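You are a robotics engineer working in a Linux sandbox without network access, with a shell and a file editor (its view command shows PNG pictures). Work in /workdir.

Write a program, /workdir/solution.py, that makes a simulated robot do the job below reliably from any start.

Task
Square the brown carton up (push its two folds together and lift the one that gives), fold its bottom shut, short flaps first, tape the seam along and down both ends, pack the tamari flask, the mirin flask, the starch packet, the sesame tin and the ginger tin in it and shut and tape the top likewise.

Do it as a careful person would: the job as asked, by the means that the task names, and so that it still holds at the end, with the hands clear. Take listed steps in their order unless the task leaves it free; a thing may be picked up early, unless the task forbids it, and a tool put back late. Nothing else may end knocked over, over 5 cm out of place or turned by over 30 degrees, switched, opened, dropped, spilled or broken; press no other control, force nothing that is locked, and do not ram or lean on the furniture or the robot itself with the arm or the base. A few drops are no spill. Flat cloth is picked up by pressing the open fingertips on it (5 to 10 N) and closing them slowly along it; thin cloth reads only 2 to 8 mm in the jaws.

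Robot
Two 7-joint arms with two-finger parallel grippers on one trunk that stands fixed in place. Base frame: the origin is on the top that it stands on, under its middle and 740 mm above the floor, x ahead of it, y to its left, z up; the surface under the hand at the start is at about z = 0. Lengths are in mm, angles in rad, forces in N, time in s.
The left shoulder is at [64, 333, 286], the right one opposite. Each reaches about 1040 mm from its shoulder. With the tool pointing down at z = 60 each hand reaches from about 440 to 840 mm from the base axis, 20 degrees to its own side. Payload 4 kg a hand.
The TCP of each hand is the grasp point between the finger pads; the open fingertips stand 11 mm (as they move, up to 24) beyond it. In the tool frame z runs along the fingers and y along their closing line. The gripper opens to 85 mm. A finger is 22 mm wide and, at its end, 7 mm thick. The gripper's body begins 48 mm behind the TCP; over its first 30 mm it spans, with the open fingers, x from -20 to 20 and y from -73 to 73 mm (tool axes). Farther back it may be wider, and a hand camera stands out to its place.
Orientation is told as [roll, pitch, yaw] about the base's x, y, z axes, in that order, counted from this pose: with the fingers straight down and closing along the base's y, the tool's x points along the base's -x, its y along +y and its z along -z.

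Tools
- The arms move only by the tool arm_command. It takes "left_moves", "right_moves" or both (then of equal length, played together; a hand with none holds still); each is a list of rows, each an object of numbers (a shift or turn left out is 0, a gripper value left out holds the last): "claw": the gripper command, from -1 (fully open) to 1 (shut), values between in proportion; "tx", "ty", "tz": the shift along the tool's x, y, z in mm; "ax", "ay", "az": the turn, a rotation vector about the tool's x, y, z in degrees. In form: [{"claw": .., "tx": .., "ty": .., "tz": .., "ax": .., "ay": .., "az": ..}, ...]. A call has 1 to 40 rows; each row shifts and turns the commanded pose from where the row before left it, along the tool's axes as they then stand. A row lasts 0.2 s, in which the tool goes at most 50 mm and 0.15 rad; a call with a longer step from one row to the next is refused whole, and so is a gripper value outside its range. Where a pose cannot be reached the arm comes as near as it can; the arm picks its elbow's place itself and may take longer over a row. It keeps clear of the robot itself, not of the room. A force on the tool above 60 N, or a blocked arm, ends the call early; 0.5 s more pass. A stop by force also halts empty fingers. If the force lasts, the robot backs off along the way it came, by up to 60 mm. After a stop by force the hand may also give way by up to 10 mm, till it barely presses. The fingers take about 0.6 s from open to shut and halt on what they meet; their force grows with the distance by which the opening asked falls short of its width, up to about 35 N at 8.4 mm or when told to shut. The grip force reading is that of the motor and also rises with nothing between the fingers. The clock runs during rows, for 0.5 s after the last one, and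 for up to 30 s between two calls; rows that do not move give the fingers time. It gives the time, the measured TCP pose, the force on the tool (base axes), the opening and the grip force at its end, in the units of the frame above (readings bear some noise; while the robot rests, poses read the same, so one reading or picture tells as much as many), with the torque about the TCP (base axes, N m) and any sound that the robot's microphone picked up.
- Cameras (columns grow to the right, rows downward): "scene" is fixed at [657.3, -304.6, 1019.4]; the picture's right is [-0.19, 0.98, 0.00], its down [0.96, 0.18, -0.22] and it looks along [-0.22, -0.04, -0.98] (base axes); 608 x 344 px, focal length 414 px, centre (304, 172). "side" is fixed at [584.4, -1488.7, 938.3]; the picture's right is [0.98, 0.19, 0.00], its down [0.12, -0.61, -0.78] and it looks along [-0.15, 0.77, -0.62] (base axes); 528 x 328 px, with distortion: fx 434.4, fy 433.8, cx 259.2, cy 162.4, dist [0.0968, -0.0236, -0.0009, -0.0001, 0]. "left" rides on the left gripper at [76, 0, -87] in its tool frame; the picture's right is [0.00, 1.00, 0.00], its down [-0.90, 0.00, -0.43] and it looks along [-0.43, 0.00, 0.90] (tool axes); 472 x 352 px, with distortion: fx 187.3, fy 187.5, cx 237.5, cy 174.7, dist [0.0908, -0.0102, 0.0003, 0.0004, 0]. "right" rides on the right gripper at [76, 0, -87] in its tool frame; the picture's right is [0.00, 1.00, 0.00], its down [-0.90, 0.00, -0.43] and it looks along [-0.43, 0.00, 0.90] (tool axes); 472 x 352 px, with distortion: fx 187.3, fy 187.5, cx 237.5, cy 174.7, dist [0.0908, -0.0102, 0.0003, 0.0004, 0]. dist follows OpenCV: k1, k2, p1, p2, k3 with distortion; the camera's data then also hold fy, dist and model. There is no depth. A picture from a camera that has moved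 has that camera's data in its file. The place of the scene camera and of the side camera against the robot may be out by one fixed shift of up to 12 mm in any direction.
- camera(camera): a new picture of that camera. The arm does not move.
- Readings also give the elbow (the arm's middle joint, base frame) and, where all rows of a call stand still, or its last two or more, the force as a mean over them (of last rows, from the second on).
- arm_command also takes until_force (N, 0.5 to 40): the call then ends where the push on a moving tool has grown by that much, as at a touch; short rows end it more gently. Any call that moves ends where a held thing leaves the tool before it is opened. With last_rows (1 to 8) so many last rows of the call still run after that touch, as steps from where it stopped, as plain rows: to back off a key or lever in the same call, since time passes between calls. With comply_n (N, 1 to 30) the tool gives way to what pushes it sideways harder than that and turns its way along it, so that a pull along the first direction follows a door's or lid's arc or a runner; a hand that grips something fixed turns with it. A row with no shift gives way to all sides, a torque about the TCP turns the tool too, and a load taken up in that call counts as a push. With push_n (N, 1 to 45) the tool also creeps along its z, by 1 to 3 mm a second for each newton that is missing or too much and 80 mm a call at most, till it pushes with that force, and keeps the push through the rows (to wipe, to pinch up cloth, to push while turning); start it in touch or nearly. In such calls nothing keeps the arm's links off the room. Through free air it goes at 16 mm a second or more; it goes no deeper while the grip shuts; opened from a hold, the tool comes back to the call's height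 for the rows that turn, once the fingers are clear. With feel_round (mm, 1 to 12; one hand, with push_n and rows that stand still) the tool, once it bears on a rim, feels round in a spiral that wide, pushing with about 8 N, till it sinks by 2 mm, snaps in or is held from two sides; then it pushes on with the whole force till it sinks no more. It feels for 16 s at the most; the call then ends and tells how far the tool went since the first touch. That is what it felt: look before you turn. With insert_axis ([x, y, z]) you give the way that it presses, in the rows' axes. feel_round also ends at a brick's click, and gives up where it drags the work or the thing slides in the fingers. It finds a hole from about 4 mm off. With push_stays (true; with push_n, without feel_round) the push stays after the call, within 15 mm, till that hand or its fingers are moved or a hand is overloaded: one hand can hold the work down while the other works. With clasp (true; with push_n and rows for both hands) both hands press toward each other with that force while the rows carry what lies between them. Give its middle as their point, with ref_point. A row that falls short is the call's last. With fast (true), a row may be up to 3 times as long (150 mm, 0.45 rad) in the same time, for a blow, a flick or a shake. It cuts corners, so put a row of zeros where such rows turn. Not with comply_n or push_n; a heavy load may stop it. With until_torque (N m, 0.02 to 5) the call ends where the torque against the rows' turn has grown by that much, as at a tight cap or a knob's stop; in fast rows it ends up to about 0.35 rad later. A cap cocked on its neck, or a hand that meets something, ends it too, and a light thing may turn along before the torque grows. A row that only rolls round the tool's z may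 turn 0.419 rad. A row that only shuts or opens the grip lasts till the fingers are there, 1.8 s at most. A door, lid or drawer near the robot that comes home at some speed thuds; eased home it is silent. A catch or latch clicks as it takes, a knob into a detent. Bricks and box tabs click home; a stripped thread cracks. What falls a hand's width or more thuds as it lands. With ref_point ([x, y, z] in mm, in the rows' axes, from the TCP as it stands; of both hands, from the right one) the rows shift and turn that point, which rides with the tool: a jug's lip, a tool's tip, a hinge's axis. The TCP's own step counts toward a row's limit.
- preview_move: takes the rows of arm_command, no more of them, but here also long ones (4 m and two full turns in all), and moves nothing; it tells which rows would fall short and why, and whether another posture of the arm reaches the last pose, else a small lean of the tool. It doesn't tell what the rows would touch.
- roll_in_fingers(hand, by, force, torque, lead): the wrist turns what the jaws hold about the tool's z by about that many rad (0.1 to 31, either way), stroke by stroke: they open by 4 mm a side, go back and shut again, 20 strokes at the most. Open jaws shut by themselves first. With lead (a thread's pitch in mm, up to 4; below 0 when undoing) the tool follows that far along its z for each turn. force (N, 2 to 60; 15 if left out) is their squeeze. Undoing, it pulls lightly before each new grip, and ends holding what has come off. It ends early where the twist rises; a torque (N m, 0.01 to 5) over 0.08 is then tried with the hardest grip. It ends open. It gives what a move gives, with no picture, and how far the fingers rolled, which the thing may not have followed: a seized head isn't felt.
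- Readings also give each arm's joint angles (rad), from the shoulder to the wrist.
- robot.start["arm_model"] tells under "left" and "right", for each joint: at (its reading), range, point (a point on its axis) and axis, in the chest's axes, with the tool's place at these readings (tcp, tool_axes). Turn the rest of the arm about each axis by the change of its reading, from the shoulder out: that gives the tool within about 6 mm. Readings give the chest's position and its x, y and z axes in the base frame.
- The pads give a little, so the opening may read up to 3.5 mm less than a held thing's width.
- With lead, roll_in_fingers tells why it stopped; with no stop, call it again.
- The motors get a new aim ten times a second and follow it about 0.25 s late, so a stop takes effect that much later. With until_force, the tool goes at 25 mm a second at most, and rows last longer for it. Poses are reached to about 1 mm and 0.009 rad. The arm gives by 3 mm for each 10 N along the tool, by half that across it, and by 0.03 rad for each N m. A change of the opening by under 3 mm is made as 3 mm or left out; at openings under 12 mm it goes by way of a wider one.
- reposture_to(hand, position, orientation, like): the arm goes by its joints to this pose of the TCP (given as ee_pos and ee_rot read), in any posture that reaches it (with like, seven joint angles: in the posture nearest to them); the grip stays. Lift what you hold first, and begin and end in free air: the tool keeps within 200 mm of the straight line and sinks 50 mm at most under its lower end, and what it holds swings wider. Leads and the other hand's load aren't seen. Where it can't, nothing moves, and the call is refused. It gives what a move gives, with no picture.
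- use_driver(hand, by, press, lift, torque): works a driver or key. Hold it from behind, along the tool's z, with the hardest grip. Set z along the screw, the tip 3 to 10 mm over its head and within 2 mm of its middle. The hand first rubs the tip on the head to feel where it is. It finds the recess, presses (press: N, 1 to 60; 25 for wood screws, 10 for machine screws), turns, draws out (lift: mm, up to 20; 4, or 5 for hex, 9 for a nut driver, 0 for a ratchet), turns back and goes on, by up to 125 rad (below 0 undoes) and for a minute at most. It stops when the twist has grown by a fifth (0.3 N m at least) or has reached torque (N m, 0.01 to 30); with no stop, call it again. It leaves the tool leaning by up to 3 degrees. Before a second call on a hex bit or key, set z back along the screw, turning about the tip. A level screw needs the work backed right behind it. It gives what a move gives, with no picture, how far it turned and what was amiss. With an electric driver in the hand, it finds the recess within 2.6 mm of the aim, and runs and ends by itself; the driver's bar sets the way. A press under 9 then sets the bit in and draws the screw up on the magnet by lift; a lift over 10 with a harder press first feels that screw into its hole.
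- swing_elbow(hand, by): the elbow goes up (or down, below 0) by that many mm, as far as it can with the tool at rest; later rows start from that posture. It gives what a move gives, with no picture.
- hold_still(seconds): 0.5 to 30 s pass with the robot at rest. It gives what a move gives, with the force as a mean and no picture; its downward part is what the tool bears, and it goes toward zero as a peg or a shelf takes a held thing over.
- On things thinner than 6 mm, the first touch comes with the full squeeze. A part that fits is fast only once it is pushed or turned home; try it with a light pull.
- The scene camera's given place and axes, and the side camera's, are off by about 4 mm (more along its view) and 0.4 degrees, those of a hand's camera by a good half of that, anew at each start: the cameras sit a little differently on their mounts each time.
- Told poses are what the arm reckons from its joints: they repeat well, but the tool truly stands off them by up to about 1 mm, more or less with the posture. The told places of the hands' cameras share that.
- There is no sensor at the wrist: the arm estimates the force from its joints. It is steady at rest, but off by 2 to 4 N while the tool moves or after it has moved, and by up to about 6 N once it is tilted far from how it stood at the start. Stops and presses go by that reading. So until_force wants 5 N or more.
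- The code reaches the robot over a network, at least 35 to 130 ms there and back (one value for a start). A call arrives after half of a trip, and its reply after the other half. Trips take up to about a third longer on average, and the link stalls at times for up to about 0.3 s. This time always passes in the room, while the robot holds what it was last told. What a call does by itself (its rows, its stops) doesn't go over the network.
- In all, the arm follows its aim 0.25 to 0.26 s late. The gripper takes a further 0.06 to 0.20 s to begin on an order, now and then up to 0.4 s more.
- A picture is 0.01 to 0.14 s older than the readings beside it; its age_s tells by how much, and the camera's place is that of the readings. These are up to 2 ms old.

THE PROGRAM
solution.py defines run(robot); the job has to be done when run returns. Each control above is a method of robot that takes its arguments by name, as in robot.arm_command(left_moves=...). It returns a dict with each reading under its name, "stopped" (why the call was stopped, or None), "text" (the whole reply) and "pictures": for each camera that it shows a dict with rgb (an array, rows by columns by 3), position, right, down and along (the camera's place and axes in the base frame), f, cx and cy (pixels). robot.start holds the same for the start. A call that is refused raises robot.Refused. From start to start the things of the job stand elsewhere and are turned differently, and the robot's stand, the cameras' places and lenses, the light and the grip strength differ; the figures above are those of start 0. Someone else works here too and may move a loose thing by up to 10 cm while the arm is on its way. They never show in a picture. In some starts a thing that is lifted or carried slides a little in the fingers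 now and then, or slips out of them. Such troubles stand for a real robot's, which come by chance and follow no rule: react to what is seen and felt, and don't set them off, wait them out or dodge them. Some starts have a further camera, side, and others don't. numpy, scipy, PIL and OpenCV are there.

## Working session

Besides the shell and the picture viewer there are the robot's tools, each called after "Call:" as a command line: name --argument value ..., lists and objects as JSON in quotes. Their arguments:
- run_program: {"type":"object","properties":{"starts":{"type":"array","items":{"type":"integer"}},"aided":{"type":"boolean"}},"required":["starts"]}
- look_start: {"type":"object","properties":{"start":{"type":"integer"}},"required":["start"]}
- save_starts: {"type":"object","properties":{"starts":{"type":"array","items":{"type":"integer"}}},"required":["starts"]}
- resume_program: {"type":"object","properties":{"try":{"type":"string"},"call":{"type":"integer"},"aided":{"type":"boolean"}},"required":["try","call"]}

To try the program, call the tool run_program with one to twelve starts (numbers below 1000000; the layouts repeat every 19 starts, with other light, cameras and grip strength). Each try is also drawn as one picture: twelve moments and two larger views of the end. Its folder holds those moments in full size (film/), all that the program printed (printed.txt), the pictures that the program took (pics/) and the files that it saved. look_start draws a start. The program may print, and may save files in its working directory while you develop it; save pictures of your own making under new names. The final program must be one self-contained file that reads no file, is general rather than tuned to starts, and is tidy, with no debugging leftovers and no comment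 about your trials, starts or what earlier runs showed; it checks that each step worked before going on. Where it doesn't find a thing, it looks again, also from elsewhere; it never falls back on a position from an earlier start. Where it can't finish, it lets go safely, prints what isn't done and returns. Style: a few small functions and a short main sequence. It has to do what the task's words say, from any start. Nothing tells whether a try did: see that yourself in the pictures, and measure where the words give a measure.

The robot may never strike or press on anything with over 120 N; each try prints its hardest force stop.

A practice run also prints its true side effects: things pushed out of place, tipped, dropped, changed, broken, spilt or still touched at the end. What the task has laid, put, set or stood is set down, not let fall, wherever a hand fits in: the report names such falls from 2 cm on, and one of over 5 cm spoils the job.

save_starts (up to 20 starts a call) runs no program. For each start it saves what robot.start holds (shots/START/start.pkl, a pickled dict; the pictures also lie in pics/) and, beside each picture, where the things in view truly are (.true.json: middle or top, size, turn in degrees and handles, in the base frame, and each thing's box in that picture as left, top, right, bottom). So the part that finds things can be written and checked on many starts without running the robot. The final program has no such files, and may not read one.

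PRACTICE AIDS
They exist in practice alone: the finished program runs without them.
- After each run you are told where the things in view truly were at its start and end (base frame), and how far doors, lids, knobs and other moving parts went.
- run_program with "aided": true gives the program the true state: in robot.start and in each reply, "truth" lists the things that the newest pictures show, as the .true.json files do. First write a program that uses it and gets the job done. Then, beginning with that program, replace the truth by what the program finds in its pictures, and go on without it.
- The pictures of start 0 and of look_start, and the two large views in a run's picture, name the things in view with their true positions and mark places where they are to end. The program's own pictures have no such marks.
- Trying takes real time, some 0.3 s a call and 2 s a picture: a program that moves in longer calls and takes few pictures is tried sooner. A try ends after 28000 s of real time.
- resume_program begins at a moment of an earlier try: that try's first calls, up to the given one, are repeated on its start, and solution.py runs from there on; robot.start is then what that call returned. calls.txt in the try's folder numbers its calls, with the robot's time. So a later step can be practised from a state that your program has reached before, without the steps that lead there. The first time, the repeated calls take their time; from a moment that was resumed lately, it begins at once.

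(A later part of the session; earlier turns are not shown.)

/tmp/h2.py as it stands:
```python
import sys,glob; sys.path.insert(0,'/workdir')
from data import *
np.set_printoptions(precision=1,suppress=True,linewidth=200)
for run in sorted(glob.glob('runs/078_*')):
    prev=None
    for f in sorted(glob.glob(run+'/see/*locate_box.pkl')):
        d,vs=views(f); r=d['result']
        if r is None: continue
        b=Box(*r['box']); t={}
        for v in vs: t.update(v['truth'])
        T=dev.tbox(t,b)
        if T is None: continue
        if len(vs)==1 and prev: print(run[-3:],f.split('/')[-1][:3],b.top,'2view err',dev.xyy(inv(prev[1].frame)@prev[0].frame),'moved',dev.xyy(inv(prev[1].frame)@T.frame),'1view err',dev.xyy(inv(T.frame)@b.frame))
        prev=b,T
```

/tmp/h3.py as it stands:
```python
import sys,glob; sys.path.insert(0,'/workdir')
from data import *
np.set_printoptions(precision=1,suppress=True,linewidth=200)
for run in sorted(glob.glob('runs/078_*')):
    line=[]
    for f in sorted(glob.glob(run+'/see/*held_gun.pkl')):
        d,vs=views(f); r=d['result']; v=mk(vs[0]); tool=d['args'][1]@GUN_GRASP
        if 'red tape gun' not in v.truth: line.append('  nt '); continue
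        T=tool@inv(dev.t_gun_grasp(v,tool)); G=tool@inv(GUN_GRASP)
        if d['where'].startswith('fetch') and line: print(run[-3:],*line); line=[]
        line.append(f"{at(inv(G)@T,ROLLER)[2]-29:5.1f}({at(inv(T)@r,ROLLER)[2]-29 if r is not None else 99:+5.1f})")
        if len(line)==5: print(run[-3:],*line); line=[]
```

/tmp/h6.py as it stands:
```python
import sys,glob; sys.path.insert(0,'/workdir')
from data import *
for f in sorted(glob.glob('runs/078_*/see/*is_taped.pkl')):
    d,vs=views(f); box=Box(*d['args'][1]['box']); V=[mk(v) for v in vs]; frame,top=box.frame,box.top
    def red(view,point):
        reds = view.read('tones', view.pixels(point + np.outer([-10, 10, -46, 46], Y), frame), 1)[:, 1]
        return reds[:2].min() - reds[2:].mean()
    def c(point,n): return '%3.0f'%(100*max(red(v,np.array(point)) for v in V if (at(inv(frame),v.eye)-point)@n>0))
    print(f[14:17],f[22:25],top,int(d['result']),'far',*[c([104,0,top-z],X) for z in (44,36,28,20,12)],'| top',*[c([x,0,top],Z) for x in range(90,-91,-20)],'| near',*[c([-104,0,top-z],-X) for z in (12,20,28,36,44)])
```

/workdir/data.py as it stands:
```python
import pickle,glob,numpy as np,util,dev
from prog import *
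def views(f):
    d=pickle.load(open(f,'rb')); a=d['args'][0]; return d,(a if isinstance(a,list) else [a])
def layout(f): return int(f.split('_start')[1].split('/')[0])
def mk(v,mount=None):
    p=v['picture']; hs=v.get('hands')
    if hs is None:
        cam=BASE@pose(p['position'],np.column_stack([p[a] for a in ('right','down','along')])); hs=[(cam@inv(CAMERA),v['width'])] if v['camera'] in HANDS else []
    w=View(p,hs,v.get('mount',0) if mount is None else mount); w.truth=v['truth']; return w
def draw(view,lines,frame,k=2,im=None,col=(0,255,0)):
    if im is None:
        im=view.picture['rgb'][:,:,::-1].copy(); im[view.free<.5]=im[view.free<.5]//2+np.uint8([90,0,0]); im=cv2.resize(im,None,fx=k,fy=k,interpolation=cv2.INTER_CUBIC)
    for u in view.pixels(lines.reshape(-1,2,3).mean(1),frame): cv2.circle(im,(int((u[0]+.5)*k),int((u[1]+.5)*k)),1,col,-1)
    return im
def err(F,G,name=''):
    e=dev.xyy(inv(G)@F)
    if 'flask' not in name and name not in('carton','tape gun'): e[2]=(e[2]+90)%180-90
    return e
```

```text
Trying again: stopped in row 8 (right hand): the held thing left the tool; the commanded pose is now the measured one.
#471 stow_gun:990 stopped in row 4 (right hand): the force on the tool changed by as much as was asked; the commanded pose now lies on the row's line, as far along as the tool got
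#488 slide_gun:944 stopped in row 18 (right hand): the held thing left the tool; the commanded pose is now the measured one
The carton is packed and taped shut.
done

start 231: the program ran to its end; ended at 961 s after 368 calls; force stops 0; side effects: none; picture: runs/081_start231/film.png
truly, at the start (base frame, mm): brown carton middle [422.0, -502.0, 2.0], turned -53.0 degrees; tamari flask middle [211.0, -491.0, 17.0], turned -105.0 degrees; brown carton inside top [389.0, -527.0, 74.0], turned -53.0 degrees; mirin flask middle [281.0, -375.0, 17.0], turned -45.0 degrees; starch packet middle [331.0, -287.0, 18.0], turned 30.0 degrees; sesame tin middle [398.0, -211.0, 19.0], turned -22.0 degrees; ginger tin middle [503.0, -323.0, 20.0], turned -163.0 degrees; brown carton left wall middle [404.0, -478.0, 8.0], turned to 2.0 degrees (shut 90.0, open 0.0); brown carton left bottom flap middle [340.0, -526.0, 8.0], turned to 0.0 degrees (shut 90.0, open 0.0); brown carton front bottom flap middle [355.0, -552.0, 2.0], turned to 0.0 degrees (shut 90.0, open 0.0); brown carton back wall middle [506.0, -614.0, 11.0], turned to 178.0 degrees (shut 90.0, open 0.0); brown carton back bottom flap middle [439.0, -664.0, 11.0], turned to 0.0 degrees (shut 90.0, open 0.0); brown carton left top flap middle [468.0, -430.0, 8.0], turned to 0.0 degrees (shut 90.0, open 0.0); brown carton front top flap middle [490.0, -452.0, 2.0], turned to 0.0 degrees (shut 90.0, open 0.0); brown carton right wall middle [524.0, -639.0, 4.0], turned to 2.0 degrees (shut 90.0, open 0.0); brown carton back top flap middle [573.0, -564.0, 11.0], turned to 0.0 degrees (shut 90.0, open 0.0)
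truly, at the end (base frame, mm): brown carton middle [209.0, -56.0, 50.0], turned 74.0 degrees; tamari flask middle [304.0, 5.0, 24.0], turned 165.0 degrees; brown carton inside top [278.0, -76.0, 8.0], turned 74.0 degrees; mirin flask middle [295.0, -45.0, 24.0], turned 165.0 degrees; starch packet middle [271.0, -140.0, 25.0], turned 165.0 degrees; sesame tin middle [242.0, -71.0, 23.0], turned 67.0 degrees; ginger tin middle [311.0, -93.0, 25.0], turned -76.0 degrees; red tape gun middle [699.0, -666.0, 29.0], turned 45.0 degrees; brown carton right top flap middle [297.0, -11.0, 94.0], turned to 90.0 degrees (shut 90.0, open 0.0); chicken chunk middle [856.0, -834.0, 20.0], turned -163.0 degrees; skewer brace middle [927.0, -766.0, 7.0], turned 15.0 degrees; brown carton front top flap middle [244.0, -66.0, 98.0], turned to 90.3 degrees (shut 90.0, open 0.0); brown carton back top flap middle [314.0, -84.0, 98.0], turned to 90.3 degrees (shut 90.0, open 0.0); chicken chunk middle [805.0, -885.0, 20.0], turned 135.0 degrees; brown carton right wall middle [306.0, 23.0, 50.0], turned to 89.1 degrees (shut 90.0, open 0.0); brown carton left top flap middle [260.0, -138.0, 94.0], turned to 90.0 degrees (shut 90.0, open 0.0)
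truly, parts that move: brown carton left wall turns from 90 (shut) to 0 (open) degrees: 2 at the start, 2 to 134.5 on the way, 89.1 at the end; brown carton left bottom flap turns from 90 (shut) to 0 (open) degrees: 0 at the start, 0 to 130.9 on the way, 89.7 at the end; brown carton front bottom flap turns from 90 (shut) to 0 (open) degrees: 0 at the start, -4.7 to 90.4 on the way, 90 at the end; brown carton back wall turns from 90 (shut) to 0 (open) degrees: 178 at the start, 45.5 to 178 on the way, 90.9 at the end; brown carton back bottom flap turns from 90 (shut) to 0 (open) degrees: 0 at the start, -57.9 to 90.3 on the way, 90 at the end; brown carton left top flap turns from 90 (shut) to 0 (open) degrees: 0 at the start, -0.4 to 129.4 on the way, 90 at the end; brown carton front top flap turns from 90 (shut) to 0 (open) degrees: 0 at the start, -55.4 to 91.4 on the way, 90.3 at the end; brown carton right wall turns from 90 (shut) to 0 (open) degrees: 2 at the start, 2 to 134.5 on the way, 89.1 at the end
#14 raise_flap:747 stopped in row 1 (right hand): the held thing left the tool; the commanded pose is now the measured one
The carton is packed and taped shut.
done

start 232: the program ran to its end; ended at 974 s after 380 calls; force stops 0; side effects: none; picture: runs/081_start232/film.png
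truly, at the start (base frame, mm): brown carton middle [454.0, -555.0, 2.0], turned -73.0 degrees; tamari flask middle [310.0, -435.0, 17.0], turned 111.0 degrees; brown carton inside top [414.0, -567.0, 74.0], turned -73.0 degrees; mirin flask middle [536.0, -387.0, 17.0], turned 154.0 degrees; starch packet middle [414.0, -185.0, 18.0], turned -86.0 degrees; sesame tin middle [356.0, -309.0, 19.0], turned -48.0 degrees; ginger tin middle [440.0, -330.0, 20.0], turned -47.0 degrees; brown carton left wall middle [445.0, -526.0, 8.0], turned to 2.0 degrees (shut 90.0, open 0.0); brown carton left bottom flap middle [369.0, -549.0, 8.0], turned to 0.0 degrees (shut 90.0, open 0.0); brown carton left top flap middle [522.0, -503.0, 8.0], turned to 0.0 degrees (shut 90.0, open 0.0); brown carton front bottom flap middle [374.0, -579.0, 2.0], turned to 0.0 degrees (shut 90.0, open 0.0); brown carton front top flap middle [534.0, -531.0, 2.0], turned to 0.0 degrees (shut 90.0, open 0.0); brown carton back wall middle [494.0, -689.0, 11.0], turned to 178.0 degrees (shut 90.0, open 0.0); brown carton back bottom flap middle [414.0, -713.0, 11.0], turned to 0.0 degrees (shut 90.0, open 0.0); brown carton back top flap middle [574.0, -665.0, 11.0], turned to 0.0 degrees (shut 90.0, open 0.0); brown carton right wall middle [503.0, -718.0, 4.0], turned to 2.0 degrees (shut 90.0, open 0.0)
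truly, at the end (base frame, mm): brown carton middle [209.0, -55.0, 50.0], turned 74.0 degrees; tamari flask middle [307.0, 5.0, 24.0], turned -15.0 degrees; mirin flask middle [294.0, -44.0, 24.0], turned -15.0 degrees; starch packet middle [271.0, -140.0, 25.0], turned 164.0 degrees; sesame tin middle [236.0, -76.0, 24.0], turned 12.0 degrees; ginger tin middle [314.0, -99.0, 25.0], turned 12.0 degrees; red tape gun middle [750.0, -698.0, 29.0], turned 46.0 degrees; brown carton right top flap middle [297.0, -11.0, 94.0], turned to 90.0 degrees (shut 90.0, open 0.0); chicken chunk middle [891.0, -870.0, 20.0], turned -163.0 degrees; skewer brace middle [963.0, -802.0, 7.0], turned 15.0 degrees; brown carton front top flap middle [244.0, -65.0, 98.0], turned to 90.3 degrees (shut 90.0, open 0.0); brown carton back top flap middle [314.0, -83.0, 98.0], turned to 90.3 degrees (shut 90.0, open 0.0); carton leaflet middle [830.0, -379.0, 133.0], turned -46.0 degrees; chicken chunk middle [840.0, -921.0, 20.0], turned 135.0 degrees; brown carton right wall middle [307.0, 24.0, 50.0], turned to 89.1 degrees (shut 90.0, open 0.0); brown carton left top flap middle [260.0, -137.0, 94.0], turned to 90.0 degrees (shut 90.0, open 0.0)
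truly, parts that move: brown carton left wall turns from 90 (shut) to 0 (open) degrees: 2 at the start, 2 to 134.2 on the way, 89.1 at the end; brown carton left bottom flap turns from 90 (shut) to 0 (open) degrees: 0 at the start, 0 to 131.3 on the way, 89.7 at the end; brown carton left top flap turns from 90 (shut) to 0 (open) degrees: 0 at the start, -0.5 to 130 on the way, 90 at the end; brown carton front bottom flap turns from 90 (shut) to 0 (open) degrees: 0 at the start, -3.3 to 90.4 on the way, 90 at the end; brown carton front top flap turns from 90 (shut) to 0 (open) degrees: 0 at the start, -53.3 to 91.4 on the way, 90.3 at the end; brown carton back wall turns from 90 (shut) to 0 (open) degrees: 178 at the start, 45.8 to 178 on the way, 90.9 at the end; brown carton back bottom flap turns from 90 (shut) to 0 (open) degrees: 0 at the start, -59.4 to 90.3 on the way, 90 at the end; brown carton back top flap turns from 90 (shut) to 0 (open) degrees: 0 at the start, -56.8 to 90.3 on the way, 90.3 at the end
The carton is packed and taped shut.
done

start 233: the program ran to its end; ended at 972 s after 380 calls; force stops 0; side effects: none; picture: runs/081_start233/film.png
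truly, at the start (base frame, mm): brown carton middle [439.0, -558.0, 2.0], turned -45.0 degrees; tamari flask middle [261.0, -511.0, 17.0], turned -32.0 degrees; brown carton inside top [409.0, -588.0, 74.0], turned -45.0 degrees; mirin flask middle [419.0, -318.0, 17.0], turned -132.0 degrees; starch packet middle [351.0, -393.0, 18.0], turned 141.0 degrees; sesame tin middle [409.0, -222.0, 19.0], turned -140.0 degrees; ginger tin middle [354.0, -294.0, 20.0], turned 160.0 degrees; brown carton left wall middle [418.0, -537.0, 8.0], turned to 2.0 degrees (shut 90.0, open 0.0); brown carton left top flap middle [474.0, -480.0, 8.0], turned to 0.0 degrees (shut 90.0, open 0.0); brown carton front top flap middle [498.0, -499.0, 2.0], turned to 0.0 degrees (shut 90.0, open 0.0); brown carton left bottom flap middle [361.0, -593.0, 8.0], turned to 0.0 degrees (shut 90.0, open 0.0); brown carton front bottom flap middle [380.0, -617.0, 2.0], turned to 0.0 degrees (shut 90.0, open 0.0); brown carton back wall middle [538.0, -657.0, 11.0], turned to 178.0 degrees (shut 90.0, open 0.0); brown carton back top flap middle [597.0, -598.0, 11.0], turned to 0.0 degrees (shut 90.0, open 0.0); brown carton back bottom flap middle [479.0, -716.0, 11.0], turned to 0.0 degrees (shut 90.0, open 0.0); brown carton right wall middle [559.0, -678.0, 4.0], turned to 2.0 degrees (shut 90.0, open 0.0)
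truly, at the end (base frame, mm): brown carton middle [209.0, -57.0, 50.0], turned 75.0 degrees; tamari flask middle [307.0, 3.0, 24.0], turned 165.0 degrees; brown carton inside top [278.0, -76.0, 8.0], turned 75.0 degrees; mirin flask middle [293.0, -45.0, 24.0], turned -15.0 degrees; starch packet middle [269.0, -141.0, 25.0], turned -16.0 degrees; sesame tin middle [240.0, -79.0, 24.0], turned -76.0 degrees; ginger tin middle [312.0, -95.0, 24.0], turned -132.0 degrees; red tape gun middle [714.0, -772.0, 29.0], turned 46.0 degrees; chicken chunk middle [891.0, -870.0, 20.0], turned -163.0 degrees; chicken chunk middle [840.0, -921.0, 20.0], turned 135.0 degrees; brown carton right top flap middle [295.0, -12.0, 94.0], turned to 90.0 degrees (shut 90.0, open 0.0); skewer brace middle [963.0, -802.0, 7.0], turned 15.0 degrees; brown carton front top flap middle [243.0, -66.0, 98.0], turned to 90.3 degrees (shut 90.0, open 0.0); brown carton back top flap middle [313.0, -85.0, 98.0], turned to 90.3 degrees (shut 90.0, open 0.0); chicken chunk middle [942.0, -921.0, 20.0], turned -116.0 degrees; brown carton right wall middle [305.0, 22.0, 50.0], turned to 90.1 degrees (shut 90.0, open 0.0)
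truly, parts that move: brown carton left wall turns from 90 (shut) to 0 (open) degrees: 2 at the start, 2 to 134.8 on the way, 90.1 at the end; brown carton left top flap turns from 90 (shut) to 0 (open) degrees: 0 at the start, -0.1 to 128.7 on the way, 90 at the end; brown carton front top flap turns from 90 (shut) to 0 (open) degrees: 0 at the start, -52.5 to 91.6 on the way, 90.3 at the end; brown carton left bottom flap turns from 90 (shut) to 0 (open) degrees: 0 at the start, 0 to 130.7 on the way, 89.7 at the end; brown carton front bottom flap turns from 90 (shut) to 0 (open) degrees: 0 at the start, -2.9 to 91 on the way, 90 at the end; brown carton back wall turns from 90 (shut) to 0 (open) degrees: 178 at the start, 45.2 to 178 on the way, 89.9 at the end; brown carton back top flap turns from 90 (shut) to 0 (open) degrees: 0 at the start, -55.8 to 90.3 on the way, 90.3 at the end; brown carton back bottom flap turns from 90 (shut) to 0 (open) degrees: 0 at the start, -60.5 to 90.3 on the way, 90 at the end
The carton is packed and taped shut.
done

start 234: the program ran to its end; ended at 929 s after 367 calls; force stops 0; side effects: none; picture: runs/081_start234/film.png
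truly, at the start (base frame, mm): brown carton middle [472.0, -557.0, 2.0], turned 41.0 degrees; tamari flask middle [251.0, -516.0, 17.0], turned -25.0 degrees; brown carton inside top [500.0, -589.0, 74.0], turned 41.0 degrees; mirin flask middle [324.0, -426.0, 17.0], turned 67.0 degrees; starch packet middle [461.0, -280.0, 18.0], turned -63.0 degrees; sesame tin middle [282.0, -327.0, 19.0], turned -79.0 degrees; ginger tin middle [411.0, -368.0, 20.0], turned 96.0 degrees; brown carton left wall middle [450.0, -577.0, 8.0], turned to 2.0 degrees (shut 90.0, open 0.0); brown carton left bottom flap middle [502.0, -637.0, 8.0], turned to 0.0 degrees (shut 90.0, open 0.0); brown carton front bottom flap middle [528.0, -620.0, 2.0], turned to 0.0 degrees (shut 90.0, open 0.0); brown carton left top flap middle [397.0, -516.0, 8.0], turned to 0.0 degrees (shut 90.0, open 0.0); brown carton front top flap middle [417.0, -494.0, 2.0], turned to 0.0 degrees (shut 90.0, open 0.0); brown carton back wall middle [578.0, -465.0, 11.0], turned to 178.0 degrees (shut 90.0, open 0.0); brown carton back bottom flap middle [633.0, -528.0, 11.0], turned to 0.0 degrees (shut 90.0, open 0.0); brown carton back top flap middle [523.0, -402.0, 11.0], turned to 0.0 degrees (shut 90.0, open 0.0); brown carton right bottom flap middle [653.0, -505.0, 4.0], turned to -0.0 degrees (shut 90.0, open 0.0)
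truly, at the end (base frame, mm): brown carton middle [208.0, -55.0, 50.0], turned 75.0 degrees; tamari flask middle [309.0, 4.0, 24.0], turned 165.0 degrees; mirin flask middle [294.0, -44.0, 24.0], turned 166.0 degrees; starch packet middle [267.0, -147.0, 25.0], turned 166.0 degrees; sesame tin middle [241.0, -73.0, 23.0], turned -27.0 degrees; ginger tin middle [312.0, -94.0, 25.0], turned 168.0 degrees; red tape gun middle [720.0, -681.0, 29.0], turned 35.0 degrees; brown carton right top flap middle [294.0, -10.0, 94.0], turned to 90.0 degrees (shut 90.0, open 0.0); brown carton front top flap middle [243.0, -64.0, 98.0], turned to 90.3 degrees (shut 90.0, open 0.0); brown carton back top flap middle [313.0, -83.0, 98.0], turned to 90.3 degrees (shut 90.0, open 0.0); chicken chunk middle [891.0, -870.0, 20.0], turned -163.0 degrees; skewer brace middle [963.0, -802.0, 7.0], turned 15.0 degrees; brown carton right wall middle [304.0, 25.0, 50.0], turned to 90.1 degrees (shut 90.0, open 0.0); chicken chunk middle [840.0, -921.0, 20.0], turned 135.0 degrees; brown carton left top flap middle [261.0, -138.0, 94.0], turned to 90.0 degrees (shut 90.0, open 0.0); brown carton back wall middle [347.0, -92.0, 50.0], turned to 89.9 degrees (shut 90.0, open 0.0)
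truly, parts that move: brown carton left wall turns from 90 (shut) to 0 (open) degrees: 2 at the start, 2 to 133.6 on the way, 90.1 at the end; brown carton left bottom flap turns from 90 (shut) to 0 (open) degrees: 0 at the start, 0 to 130.4 on the way, 89.7 at the end; brown carton front bottom flap turns from 90 (shut) to 0 (open) degrees: 0 at the start, -5.8 to 90.4 on the way, 90 at the end; brown carton left top flap turns from 90 (shut) to 0 (open) degrees: 0 at the start, -0.3 to 128.5 on the way, 90 at the end; brown carton front top flap turns from 90 (shut) to 0 (open) degrees: 0 at the start, -54.7 to 90.8 on the way, 90.3 at the end; brown carton back wall turns from 90 (shut) to 0 (open) degrees: 178 at the start, 46.4 to 178 on the way, 89.9 at the end; brown carton back bottom flap turns from 90 (shut) to 0 (open) degrees: 0 at the start, -59.9 to 90.3 on the way, 90 at the end; brown carton back top flap turns from 90 (shut) to 0 (open) degrees: 0 at the start, -51.9 to 90.3 on the way, 90.3 at the end
#113 stow_gun:990 stopped in row 10 (right hand): the force on the tool changed by as much as was asked; the commanded pose now lies on the row's line, as far along as the tool got
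The carton is packed and taped shut.
done

start 235: the program ran to its end; ended at 1087 s after 436 calls; force stops 0; side effects: none; picture: runs/081_start235/film.png
truly, at the start (base frame, mm): brown carton middle [439.0, -558.0, 2.0], turned -45.0 degrees; tamari flask middle [227.0, -487.0, 17.0], turned -42.0 degrees; brown carton inside top [409.0, -588.0, 74.0], turned -45.0 degrees; mirin flask middle [280.0, -434.0, 17.0], turned -49.0 degrees; starch packet middle [335.0, -376.0, 18.0], turned -40.0 degrees; sesame tin middle [484.0, -279.0, 19.0], turned 156.0 degrees; ginger tin middle [515.0, -415.0, 20.0], turned 119.0 degrees; brown carton left bottom flap middle [361.0, -593.0, 8.0], turned to 0.0 degrees (shut 90.0, open 0.0); brown carton left wall middle [418.0, -537.0, 8.0], turned to 2.0 degrees (shut 90.0, open 0.0); brown carton front bottom flap middle [380.0, -617.0, 2.0], turned to 0.0 degrees (shut 90.0, open 0.0); brown carton back bottom flap middle [479.0, -716.0, 11.0], turned to 0.0 degrees (shut 90.0, open 0.0); brown carton back wall middle [538.0, -657.0, 11.0], turned to 178.0 degrees (shut 90.0, open 0.0); brown carton left top flap middle [474.0, -480.0, 8.0], turned to 0.0 degrees (shut 90.0, open 0.0); brown carton front top flap middle [498.0, -499.0, 2.0], turned to 0.0 degrees (shut 90.0, open 0.0); brown carton back top flap middle [597.0, -598.0, 11.0], turned to 0.0 degrees (shut 90.0, open 0.0); carton leaflet middle [771.0, -325.0, 133.0], turned -45.0 degrees
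truly, at the end (base frame, mm): brown carton middle [209.0, -56.0, 50.0], turned 75.0 degrees; tamari flask middle [304.0, 5.0, 24.0], turned 166.0 degrees; mirin flask middle [291.0, -43.0, 24.0], turned 165.0 degrees; starch packet middle [271.0, -139.0, 25.0], turned 166.0 degrees; sesame tin middle [239.0, -77.0, 24.0], turned -137.0 degrees; ginger tin middle [314.0, -96.0, 25.0], turned -163.0 degrees; red tape gun middle [713.0, -774.0, 29.0], turned 45.0 degrees; chicken chunk middle [891.0, -870.0, 20.0], turned -163.0 degrees; chicken chunk middle [840.0, -921.0, 20.0], turned 135.0 degrees; brown carton right top flap middle [295.0, -10.0, 94.0], turned to 90.0 degrees (shut 90.0, open 0.0); skewer brace middle [963.0, -802.0, 7.0], turned 15.0 degrees; brown carton front top flap middle [243.0, -65.0, 98.0], turned to 90.3 degrees (shut 90.0, open 0.0); brown carton back top flap middle [314.0, -83.0, 98.0], turned to 90.3 degrees (shut 90.0, open 0.0); brown carton right wall middle [304.0, 24.0, 50.0], turned to 89.7 degrees (shut 90.0, open 0.0); chicken chunk middle [942.0, -921.0, 20.0], turned -116.0 degrees; chicken chunk middle [891.0, -972.0, 20.0], turned -178.0 degrees
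truly, parts that move: brown carton left bottom flap turns from 90 (shut) to 0 (open) degrees: 0 at the start, 0 to 132 on the way, 89.7 at the end; brown carton left wall turns from 90 (shut) to 0 (open) degrees: 2 at the start, 2 to 134 on the way, 89.7 at the end; brown carton front bottom flap turns from 90 (shut) to 0 (open) degrees: 0 at the start, -3.9 to 90.4 on the way, 90 at the end; brown carton back bottom flap turns from 90 (shut) to 0 (open) degrees: 0 at the start, -60.7 to 90.3 on the way, 90 at the end; brown carton back wall turns from 90 (shut) to 0 (open) degrees: 178 at the start, 46 to 178 on the way, 90.3 at the end; brown carton left top flap turns from 90 (shut) to 0 (open) degrees: 0 at the start, -0.1 to 129.3 on the way, 90 at the end; brown carton front top flap turns from 90 (shut) to 0 (open) degrees: 0 at the start, -52.9 to 91.6 on the way, 90.3 at the end; brown carton back top flap turns from 90 (shut) to 0 (open) degrees: 0 at the start, -56.1 to 90.3 on the way, 90.3 at the end
#121 stow_gun:990 stopped in row 10 (right hand): the force on the tool changed by as much as was asked; the commanded pose now lies on the row's line, as far along as the tool got
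Trying again: the tape does not hold the seam.
#417 stow_gun:990 stopped in row 10 (right hand): the force on the tool changed by as much as was asked; the commanded pose now lies on the row's line, as far along as the tool got
The carton is packed and taped shut.
done

start 236: the program ran to its end; ended at 994 s after 395 calls; force stops 0; side effects: none; picture: runs/081_start236/film.png
truly, at the start (base frame, mm): brown carton middle [502.0, -675.0, 2.0], turned -30.0 degrees; tamari flask middle [284.0, -583.0, 17.0], turned -38.0 degrees; brown carton inside top [481.0, -711.0, 74.0], turned -30.0 degrees; mirin flask middle [356.0, -509.0, 17.0], turned -49.0 degrees; starch packet middle [494.0, -444.0, 18.0], turned -51.0 degrees; sesame tin middle [406.0, -402.0, 19.0], turned -31.0 degrees; ginger tin middle [508.0, -352.0, 20.0], turned -151.0 degrees; brown carton left top flap middle [515.0, -590.0, 8.0], turned to 0.0 degrees (shut 90.0, open 0.0); brown carton left wall middle [476.0, -660.0, 8.0], turned to 2.0 degrees (shut 90.0, open 0.0); brown carton front top flap middle [543.0, -602.0, 2.0], turned to 0.0 degrees (shut 90.0, open 0.0); brown carton left bottom flap middle [436.0, -729.0, 8.0], turned to 0.0 degrees (shut 90.0, open 0.0); brown carton front bottom flap middle [460.0, -748.0, 2.0], turned to 0.0 degrees (shut 90.0, open 0.0); brown carton back wall middle [624.0, -744.0, 11.0], turned to 178.0 degrees (shut 90.0, open 0.0); brown carton back top flap middle [665.0, -671.0, 11.0], turned to 0.0 degrees (shut 90.0, open 0.0); brown carton back bottom flap middle [582.0, -817.0, 11.0], turned to 0.0 degrees (shut 90.0, open 0.0); red tape gun middle [770.0, -810.0, 29.0], turned 52.0 degrees
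truly, at the end (base frame, mm): brown carton middle [206.0, -56.0, 50.0], turned 74.0 degrees; tamari flask middle [304.0, 4.0, 24.0], turned 166.0 degrees; brown carton inside top [275.0, -76.0, 8.0], turned 74.0 degrees; mirin flask middle [292.0, -45.0, 24.0], turned 165.0 degrees; starch packet middle [266.0, -137.0, 25.0], turned 165.0 degrees; sesame tin middle [239.0, -75.0, 24.0], turned 47.0 degrees; ginger tin middle [308.0, -93.0, 25.0], turned -77.0 degrees; red tape gun middle [774.0, -810.0, 29.0], turned 52.0 degrees; brown carton right top flap middle [295.0, -10.0, 94.0], turned to 90.0 degrees (shut 90.0, open 0.0); chicken chunk middle [962.0, -940.0, 20.0], turned -163.0 degrees; chicken chunk middle [911.0, -991.0, 20.0], turned 135.0 degrees; brown carton back top flap middle [311.0, -81.0, 98.0], turned to 90.3 degrees (shut 90.0, open 0.0); brown carton front top flap middle [240.0, -66.0, 98.0], turned to 90.3 degrees (shut 90.0, open 0.0); skewer brace middle [1033.0, -872.0, 7.0], turned 15.0 degrees; brown carton right wall middle [304.0, 24.0, 50.0], turned to 87.9 degrees (shut 90.0, open 0.0); brown carton left top flap middle [256.0, -137.0, 94.0], turned to 90.0 degrees (shut 90.0, open 0.0)
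truly, parts that move: brown carton left top flap turns from 90 (shut) to 0 (open) degrees: 0 at the start, -1.5 to 129.4 on the way, 90 at the end; brown carton left wall turns from 90 (shut) to 0 (open) degrees: 2 at the start, 2 to 134 on the way, 87.9 at the end; brown carton front top flap turns from 90 (shut) to 0 (open) degrees: 0 at the start, -52.6 to 91 on the way, 90.3 at the end; brown carton left bottom flap turns from 90 (shut) to 0 (open) degrees: 0 at the start, -1.6 to 131.2 on the way, 89.7 at the end; brown carton front bottom flap turns from 90 (shut) to 0 (open) degrees: 0 at the start, -2.7 to 90.6 on the way, 90 at the end; brown carton back wall turns from 90 (shut) to 0 (open) degrees: 178 at the start, 46 to 178 on the way, 92.1 at the end; brown carton back top flap turns from 90 (shut) to 0 (open) degrees: 0 at the start, -56.8 to 90.3 on the way, 90.3 at the end; brown carton back bottom flap turns from 90 (shut) to 0 (open) degrees: 0 at the start, -83.5 to 90.3 on the way, 90 at the end
#15 raise_flap:748 stopped in row 3 (right hand): the held thing left the tool; the commanded pose is now the measured one
Trying again: the flap slid off the finger.
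#30 raise_flap:750 stopped in row 8 (right hand): the held thing left the tool; the commanded pose is now the measured one
Trying again: the flap slid off the finger.
#207 set_down:1172 stopped in row 13 (right hand): the force on the tool changed by as much as was asked; the commanded pose now lies on the row's line, as far along as the tool got
#376 stow_gun:990 stopped in row 10 (right hand): the force on the tool changed by as much as was asked; the commanded pose now lies on the row's line, as far along as the tool got
The carton is packed and taped shut.
done

start 237: the program ran to its end; ended at 380 s after 156 calls; force stops 0; side effects: none; picture: runs/081_start237/film.png
truly, at the start (base frame, mm): brown carton middle [467.0, -435.0, 2.0], turned -39.0 degrees; tamari flask middle [189.0, -460.0, 17.0], turned -4.0 degrees; brown carton inside top [440.0, -467.0, 74.0], turned -39.0 degrees; mirin flask middle [361.0, -193.0, 17.0], turned 130.0 degrees; starch packet middle [309.0, -357.0, 18.0], turned 25.0 degrees; sesame tin middle [455.0, -243.0, 19.0], turned -157.0 degrees; ginger tin middle [366.0, -292.0, 20.0], turned -138.0 degrees; brown carton back bottom flap middle [522.0, -588.0, 11.0], turned to 0.0 degrees (shut 90.0, open 0.0); brown carton front bottom flap middle [414.0, -500.0, 2.0], turned to 0.0 degrees (shut 90.0, open 0.0); brown carton left bottom flap middle [393.0, -478.0, 8.0], turned to 0.0 degrees (shut 90.0, open 0.0); brown carton right bottom flap middle [548.0, -604.0, 4.0], turned to -0.0 degrees (shut 90.0, open 0.0); brown carton back wall middle [575.0, -523.0, 11.0], turned to 178.0 degrees (shut 90.0, open 0.0); brown carton left wall middle [443.0, -416.0, 8.0], turned to 2.0 degrees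 (shut 90.0, open 0.0); red tape gun middle [640.0, -713.0, 29.0], turned 46.0 degrees; carton leaflet middle [682.0, -237.0, 133.0], turned -50.0 degrees; brown carton back top flap middle [628.0, -458.0, 11.0], turned to 0.0 degrees (shut 90.0, open 0.0)
truly, at the end (base frame, mm): brown carton middle [201.0, -49.0, 119.0], turned -106.0 degrees; tamari flask middle [189.0, -460.0, 17.0], turned -4.0 degrees; brown carton inside top [269.0, -69.0, 161.0], turned -106.0 degrees; mirin flask middle [372.0, -211.0, 17.0], turned 138.0 degrees; starch packet middle [309.0, -357.0, 18.0], turned 25.0 degrees; sesame tin middle [455.0, -243.0, 19.0], turned -157.0 degrees; ginger tin middle [366.0, -292.0, 20.0], turned -138.0 degrees; brown carton front bottom flap middle [235.0, -59.0, 167.0], turned to 90.3 degrees (shut 90.0, open 0.0); brown carton right bottom flap middle [251.0, -135.0, 163.0], turned to 90.0 degrees (shut 90.0, open 0.0); brown carton back bottom flap middle [303.0, -83.0, 167.0], turned to 90.2 degrees (shut 90.0, open 0.0); brown carton left bottom flap middle [287.0, -7.0, 163.0], turned to 90.0 degrees (shut 90.0, open 0.0); brown carton right wall middle [241.0, -169.0, 119.0], turned to 88.4 degrees (shut 90.0, open 0.0); brown carton back wall middle [338.0, -93.0, 119.0], turned to 91.6 degrees (shut 90.0, open 0.0); brown carton left wall middle [298.0, 27.0, 119.0], turned to 88.4 degrees (shut 90.0, open 0.0); brown carton front top flap middle [202.0, -50.0, 35.0], turned to 1.7 degrees (shut 90.0, open 0.0); brown carton right top flap middle [240.0, -169.0, 39.0], turned to 0.1 degrees (shut 90.0, open 0.0)
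truly, parts that move: brown carton back bottom flap turns from 90 (shut) to 0 (open) degrees: 0 at the start, -61 to 90.3 on the way, 90.2 at the end; brown carton front bottom flap turns from 90 (shut) to 0 (open) degrees: 0 at the start, -2.6 to 90.4 on the way, 90.3 at the end; brown carton left bottom flap turns from 90 (shut) to 0 (open) degrees: 0 at the start, 0 to 128.5 on the way, 90 at the end; brown carton right bottom flap turns from 90 (shut) to 0 (open) degrees: -0 at the start, -0 to 131.6 on the way, 90 at the end; brown carton back wall turns from 90 (shut) to 0 (open) degrees: 178 at the start, 47 to 178 on the way, 91.6 at the end; brown carton left wall turns from 90 (shut) to 0 (open) degrees: 2 at the start, 2 to 133 on the way, 88.4 at the end; brown carton back top flap turns from 90 (shut) to 0 (open) degrees: 0 at the start, -6.1 to 1.8 on the way, 0.9 at the end; brown carton left top flap turns from 90 (shut) to 0 (open) degrees: 0 at the start, 0 to 0 on the way, 0 at the end
#112 stow_gun:989 stopped in row 4 (right hand): the held thing left the tool; the commanded pose is now the measured one
Trying again: stopped in row 4 (right hand): the held thing left the tool; the commanded pose is now the measured one.
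Trying again: a long flap is not shut.
Trying again: a long flap is not shut.
Stopped: a long flap is not shut. Not done: shutting and taping its bottom, turning it over, packing it, shutting and taping its top, putting the tape gun back.
done
```

```bash
cd /workdir; sed -n '/run_tape/,$p' runs/081_start237/log.txt | cut -c1-230 | sed 's/; the commanded.*//' | grep -v "find_box:66[01]" | sed -n '14,60p'
```

```text
#105 259s run_tape:1025 R[369. -98. 252.] e0 F[ 3.5 -4.5 -0.6] w22.0 heard: rip, rip 
#106 262s run_tape:1027 R[339. -42. 302.] e1 F[ 3.8 -4.1 -4. ] w22.0 heard: snap 
#107 265s run_tape:1028 R[369. -98. 401.] e1 F[-0.5  0.2 -4.2] w22.0 
#108 266s run_tape:1029 L[183. 159. 332.] e1 F[-1.3  0.6  1.7] w84.8 
#109 268s stow_gun:986 R[520.  40. 300.] e0 F[-0.4 -1.3 -3.6] w22.0 
#110 271s stow_gun:987 R[816. -74. 197.] e1 F[ 0.4 -1.1 -6.1] w22.0 
   #111 gun_grasp:975 locate_held_gun q0.69 [-55.1 -17.   26.4] a41.1 [-57.4 -17.   25.9] a40.6
#112 273s stow_gun:989 R[933. -98.  88.] e0 F[-1.1  0.6  0.2] w0.0 stopped in row 4 (right hand): the held thing left the tool
TROUBLE stow_gun:989 stopped in row 4 (right hand): the held thing left the tool
#113 275s back_off:681 R[ 933. -100.   87.] e2 F[ 0.6  1.1 -2.7] w12.1 
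#114 277s back_off:685 R[ 877. -122.  238.] e1 F[ 0.9  0.1 -0.3] w12.1 
#115 278s find_box:662 R[ 878. -122.  238.] e1 F[ 1.5  0.4 -0.2] w85.1 
#116 287s find_box:663 R[342. 101. 369.] e0 F[ 1.8 -0.1 -1.1] w85.1 
#117 288s find_box:662 L[183. 159. 332.] e0 F[-1.2  0.5  1.1] w84.8 
#118 298s find_box:663 L[177. 254. 369.] e0 F[1.1 1.8 2. ] w84.8 
   #120 find_box:664 locate_box q0.41 [240.4 139.4 117. ] [90 90 68 86] err [-2.   1.9 -2. ] [  0.   0. -22.  -4.] [[178.9 106.8 119. ] yaw -61.0 tilt 90 bbf=90 btf=1 bw=92 fbf=90 ftf=2 lbf=90 ltf=0 lw=88 rbf=90 rtf=0 rw=88]
#121 308s press_long_flaps:909 L[183.  85. 292.] e0 F[-0.4  0.1  1.3] w84.8 
#122 309s press_long_flaps:910 L[264.  87. 252.] e1 F[-0.2  0.9  1.9] w84.8 
#123 312s press_long_flaps:911 L[264.  86. 181.] e4 F[0.1 0.8 9.1] w85.7 
#124 313s find_box:662 R[342. 101. 368.] e1 F[ 1.7 -0.1 -1.4] w85.1 
   #126 find_box:664 locate_box q0.42 [241.  139.8 118.6] [90 90 66 86] err [-2.   1.2 -0.4] [  0.   0. -24.  -4.] [[178.9 106.8 119. ] yaw -61.0 tilt 90 bbf=90 bw=92 fbf=90 ftf=2 lbf=90 lw=88 rbf=90 rtf=0 rw=88]
TROUBLE seal:1039 a long flap is not shut
#127 314s back_off:681 L[264.  86. 181.] e0 F[0.1 0.6 9.1] w85.7 
#128 317s back_off:685 L[207. 100. 334.] e4 F[-0.2 -1.1  2.5] w84.8 
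#129 317s find_box:662 R[342. 101. 368.] e0 F[ 1.8 -0.2 -1.3] w85.1 
#130 319s find_box:663 R[342. 101. 368.] e0 F[ 1.8 -0.2 -1.4] w85.1 
#131 320s find_box:662 L[207. 100. 334.] e4 F[ 0.4 -1.1  2. ] w84.8 
#132 329s find_box:663 L[177. 254. 369.] e0 F[0.1 1.8 0.8] w84.8 
   #134 find_box:664 locate_box q0.43 [239.8 139.2 117.2] [90 90 68 84] err [-1.9  2.6 -1.8] [  0.   0. -22.  -6.] [[178.2 107.5 119. ] yaw -61.0 tilt 90 bbf=90 bw=92 fbf=90 lbf=90 ltf=0 lw=88 rbf=90 rtf=0 rw=88]
#135 340s press_long_flaps:909 L[183.  85. 292.] e0 F[-0.6  0.2  1. ] w84.8 
#136 341s press_long_flaps:910 L[263.  87. 251.] e1 F[-0.2 -0.1  1.1] w84.8 
#137 344s press_long_flaps:911 L[263.  86. 181.] e4 F[0.3 1.3 9.5] w85.7 
#138 344s find_box:662 R[342. 101. 368.] e1 F[ 1.9 -0.2 -1.4] w85.1 
   #140 find_box:664 locate_box q0.41 [240.5 138.8 118.5] [90 90 66 72] err [-2.6  2.2 -0.5] [  0.   0. -24. -18.] [[178.2 107.5 119. ] yaw -61.0 tilt 90 bbf=90 bw=92 fbf=90 ftf=2 lbf=90 lw=88 rbf=90 rtf=0 rw=88]
TROUBLE seal:1039 a long flap is not shut
#141 346s back_off:681 L[263.  86. 181.] e0 F[0.2 1.3 9.6] w85.7 
#142 348s back_off:685 L[206.  99. 334.] e4 F[-0.4 -0.4  1. ] w84.8 
#143 349s find_box:662 R[342. 101. 368.] e0 F[ 1.8 -0.3 -1.4] w85.1 
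#144 350s find_box:663 R[342. 101. 368.] e0 F[ 1.9 -0.2 -1.4] w85.1 
#145 351s find_box:662 L[206.  99. 334.] e4 F[ 0.  -0.6  1.1] w84.8 
#146 361s find_box:663 L[177. 254. 369.] e0 F[1.8 1.4 1. ] w84.8 
   #148 find_box:664 locate_box q0.42 [239.2 139.  117.2] [90 90 68 84] err [-1.5  2.2 -1.8] [  0.   0. -22.  -6.] [[177.5 106.8 119. ] yaw -61.0 tilt 90 bbf=90 bw=92 fbf=90 lbf=90 ltf=0 lw=88 rbf=90 rtf=0 rw=88]
#149 371s press_long_flaps:909 L[182.  85. 292.] e0 F[-0.5  1.2  1.1] w84.8 
#150 372s press_long_flaps:910 L[262.  87. 252.] e1 F[1.2 0.5 0.8] w84.8 
#151 375s press_long_flaps:911 L[262.  86. 182.] e5 F[-0.8  1.   9.5] w85.1 
#152 376s find_box:662 R[342. 101. 368.] e1 F[ 1.9 -0.1 -1.4] w85.1 
   #154 find_box:664 locate_box q0.38 [241.5 139.2 119.5] [82 72 66 20] err [-2.5  0.1  0.5] [ -8. -18. -24. -70.] [[177.5 106.8 119. ] yaw -61.0 tilt 90 bbf=90 bw=92 fbf=90 ftf=2 lbf=90 lw=88 rbf=90 rtf=0 rw=88]
```

```bash
cd /workdir; sed -i "s/runs\/078_\*/runs\/'+sys.argv[1]+'_*/" /tmp/h2.py /tmp/h3.py /tmp/h6.py; sed -i "s/if len(vs)==1 and prev:/if prev and v['hands'][0][0][2,3]<250 and min(b.flaps[2:])>70:/" /tmp/h2.py; sed -i 's/for v in vs: t.update/for v in vs: t.update/' /tmp/h2.py; python /tmp/h2.py 081; python /tmp/h6.py 081 | grep " 0 far"
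```

```text
228 077 169 2view err [-2.   4.6 -1.6] moved [-1.4  9.   0. ] 1view err [-4.6 -2.5  1. ]
228 322 100 2view err [0.3 0.3 0.8] moved [-0.3  1.   0. ] 1view err [ 2.1 -1.6  1. ]
229 077 169 2view err [ 0.2  0.  -0.9] moved [-3.5  5.3  0. ] 1view err [-0.2  1.1 -1.8]
229 316 100 2view err [ 3.  -0.5 -0.5] moved [-0. -0.  0.] 1view err [ 2.8 -3.   0.2]
230 084 169 2view err [-2.4 -0.4 -1.4] moved [-4.2  4.1  0. ] 1view err [-2.  -0.7  1.4]
230 337 100 2view err [-1.9 -1.9 -1. ] moved [ 0.  0. -0.] 1view err [-2.9  1.   0.2]
230 391 100 2view err [-2.2 -1.5  0.3] moved [ 0.  0. -0.] 1view err [-2.1  0.6 -0.1]
230 435 100 2view err [-2.4 -2.6  0.3] moved [-0.  0. -0.] 1view err [-2.1  0.3  0.5]
231 078 169 2view err [-1.5 -0.7  0. ] moved [-2.3  4.6  0. ] 1view err [-3.3 -1.4  0.8]
231 323 100 2view err [ 1.7 -1.8  0.4] moved [0.7 1.2 0. ] 1view err [ 1.2 -0.2  0.8]
232 077 169 2view err [-2.3  1.3 -0.8] moved [-3.7  6.2  0. ] 1view err [-0.8  1.7 -1.7]
232 330 100 2view err [ 1.2 -0.3 -0.1] moved [-0.  0.  0.] 1view err [ 0.8 -0.6  0.1]
233 077 169 2view err [-1.5 -1.6 -0.6] moved [-4.9  2.8  0. ] 1view err [ 0.9 -0.1 -0. ]
233 330 100 2view err [ 0.1 -0.7 -0.3] moved [-0.3  1.   0. ] 1view err [-0.1 -1.2 -0. ]
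234 077 169 2view err [-1.2 -0.8 -0. ] moved [-5.4  4.8  0. ] 1view err [ 1.  -1.2  0.3]
234 322 100 2view err [ 0.3 -0.2 -0.4] moved [0.7 1.2 0. ] 1view err [-0.5  0.4  0.4]
235 077 169 2view err [-3.4  0.3  0. ] moved [-2.8  6.5  0. ] 1view err [-4.4 -2.9  1.5]
235 146 169 2view err [-3.2  0.6 -0.9] moved [-0.  0.  0.] 1view err [-0.4 -1.8  0.7]
235 386 100 2view err [-0.5 -1.6  0.5] moved [-0. -0.  0.] 1view err [ 0.9 -1.6  0.8]
236 105 169 2view err [-0.2 -2.5 -1.2] moved [-2.3  4.5  0. ] 1view err [-1.9  1.8 -2.1]
236 345 100 2view err [ 2.2 -0.2 -0.8] moved [0.7 1.2 0. ] 1view err [ 3.1 -3.8  1.8]
237 077 169 2view err [-1.6  0.5 -0.1] moved [-1.9  6.7  0. ] 1view err [-2.4  1.5 -0.3]
235 132 169 0 far  11  12  13  12  15 | top  11  13  19  19  19  19  20  20  20  20 | near  20   4  -0  -0  -0
```

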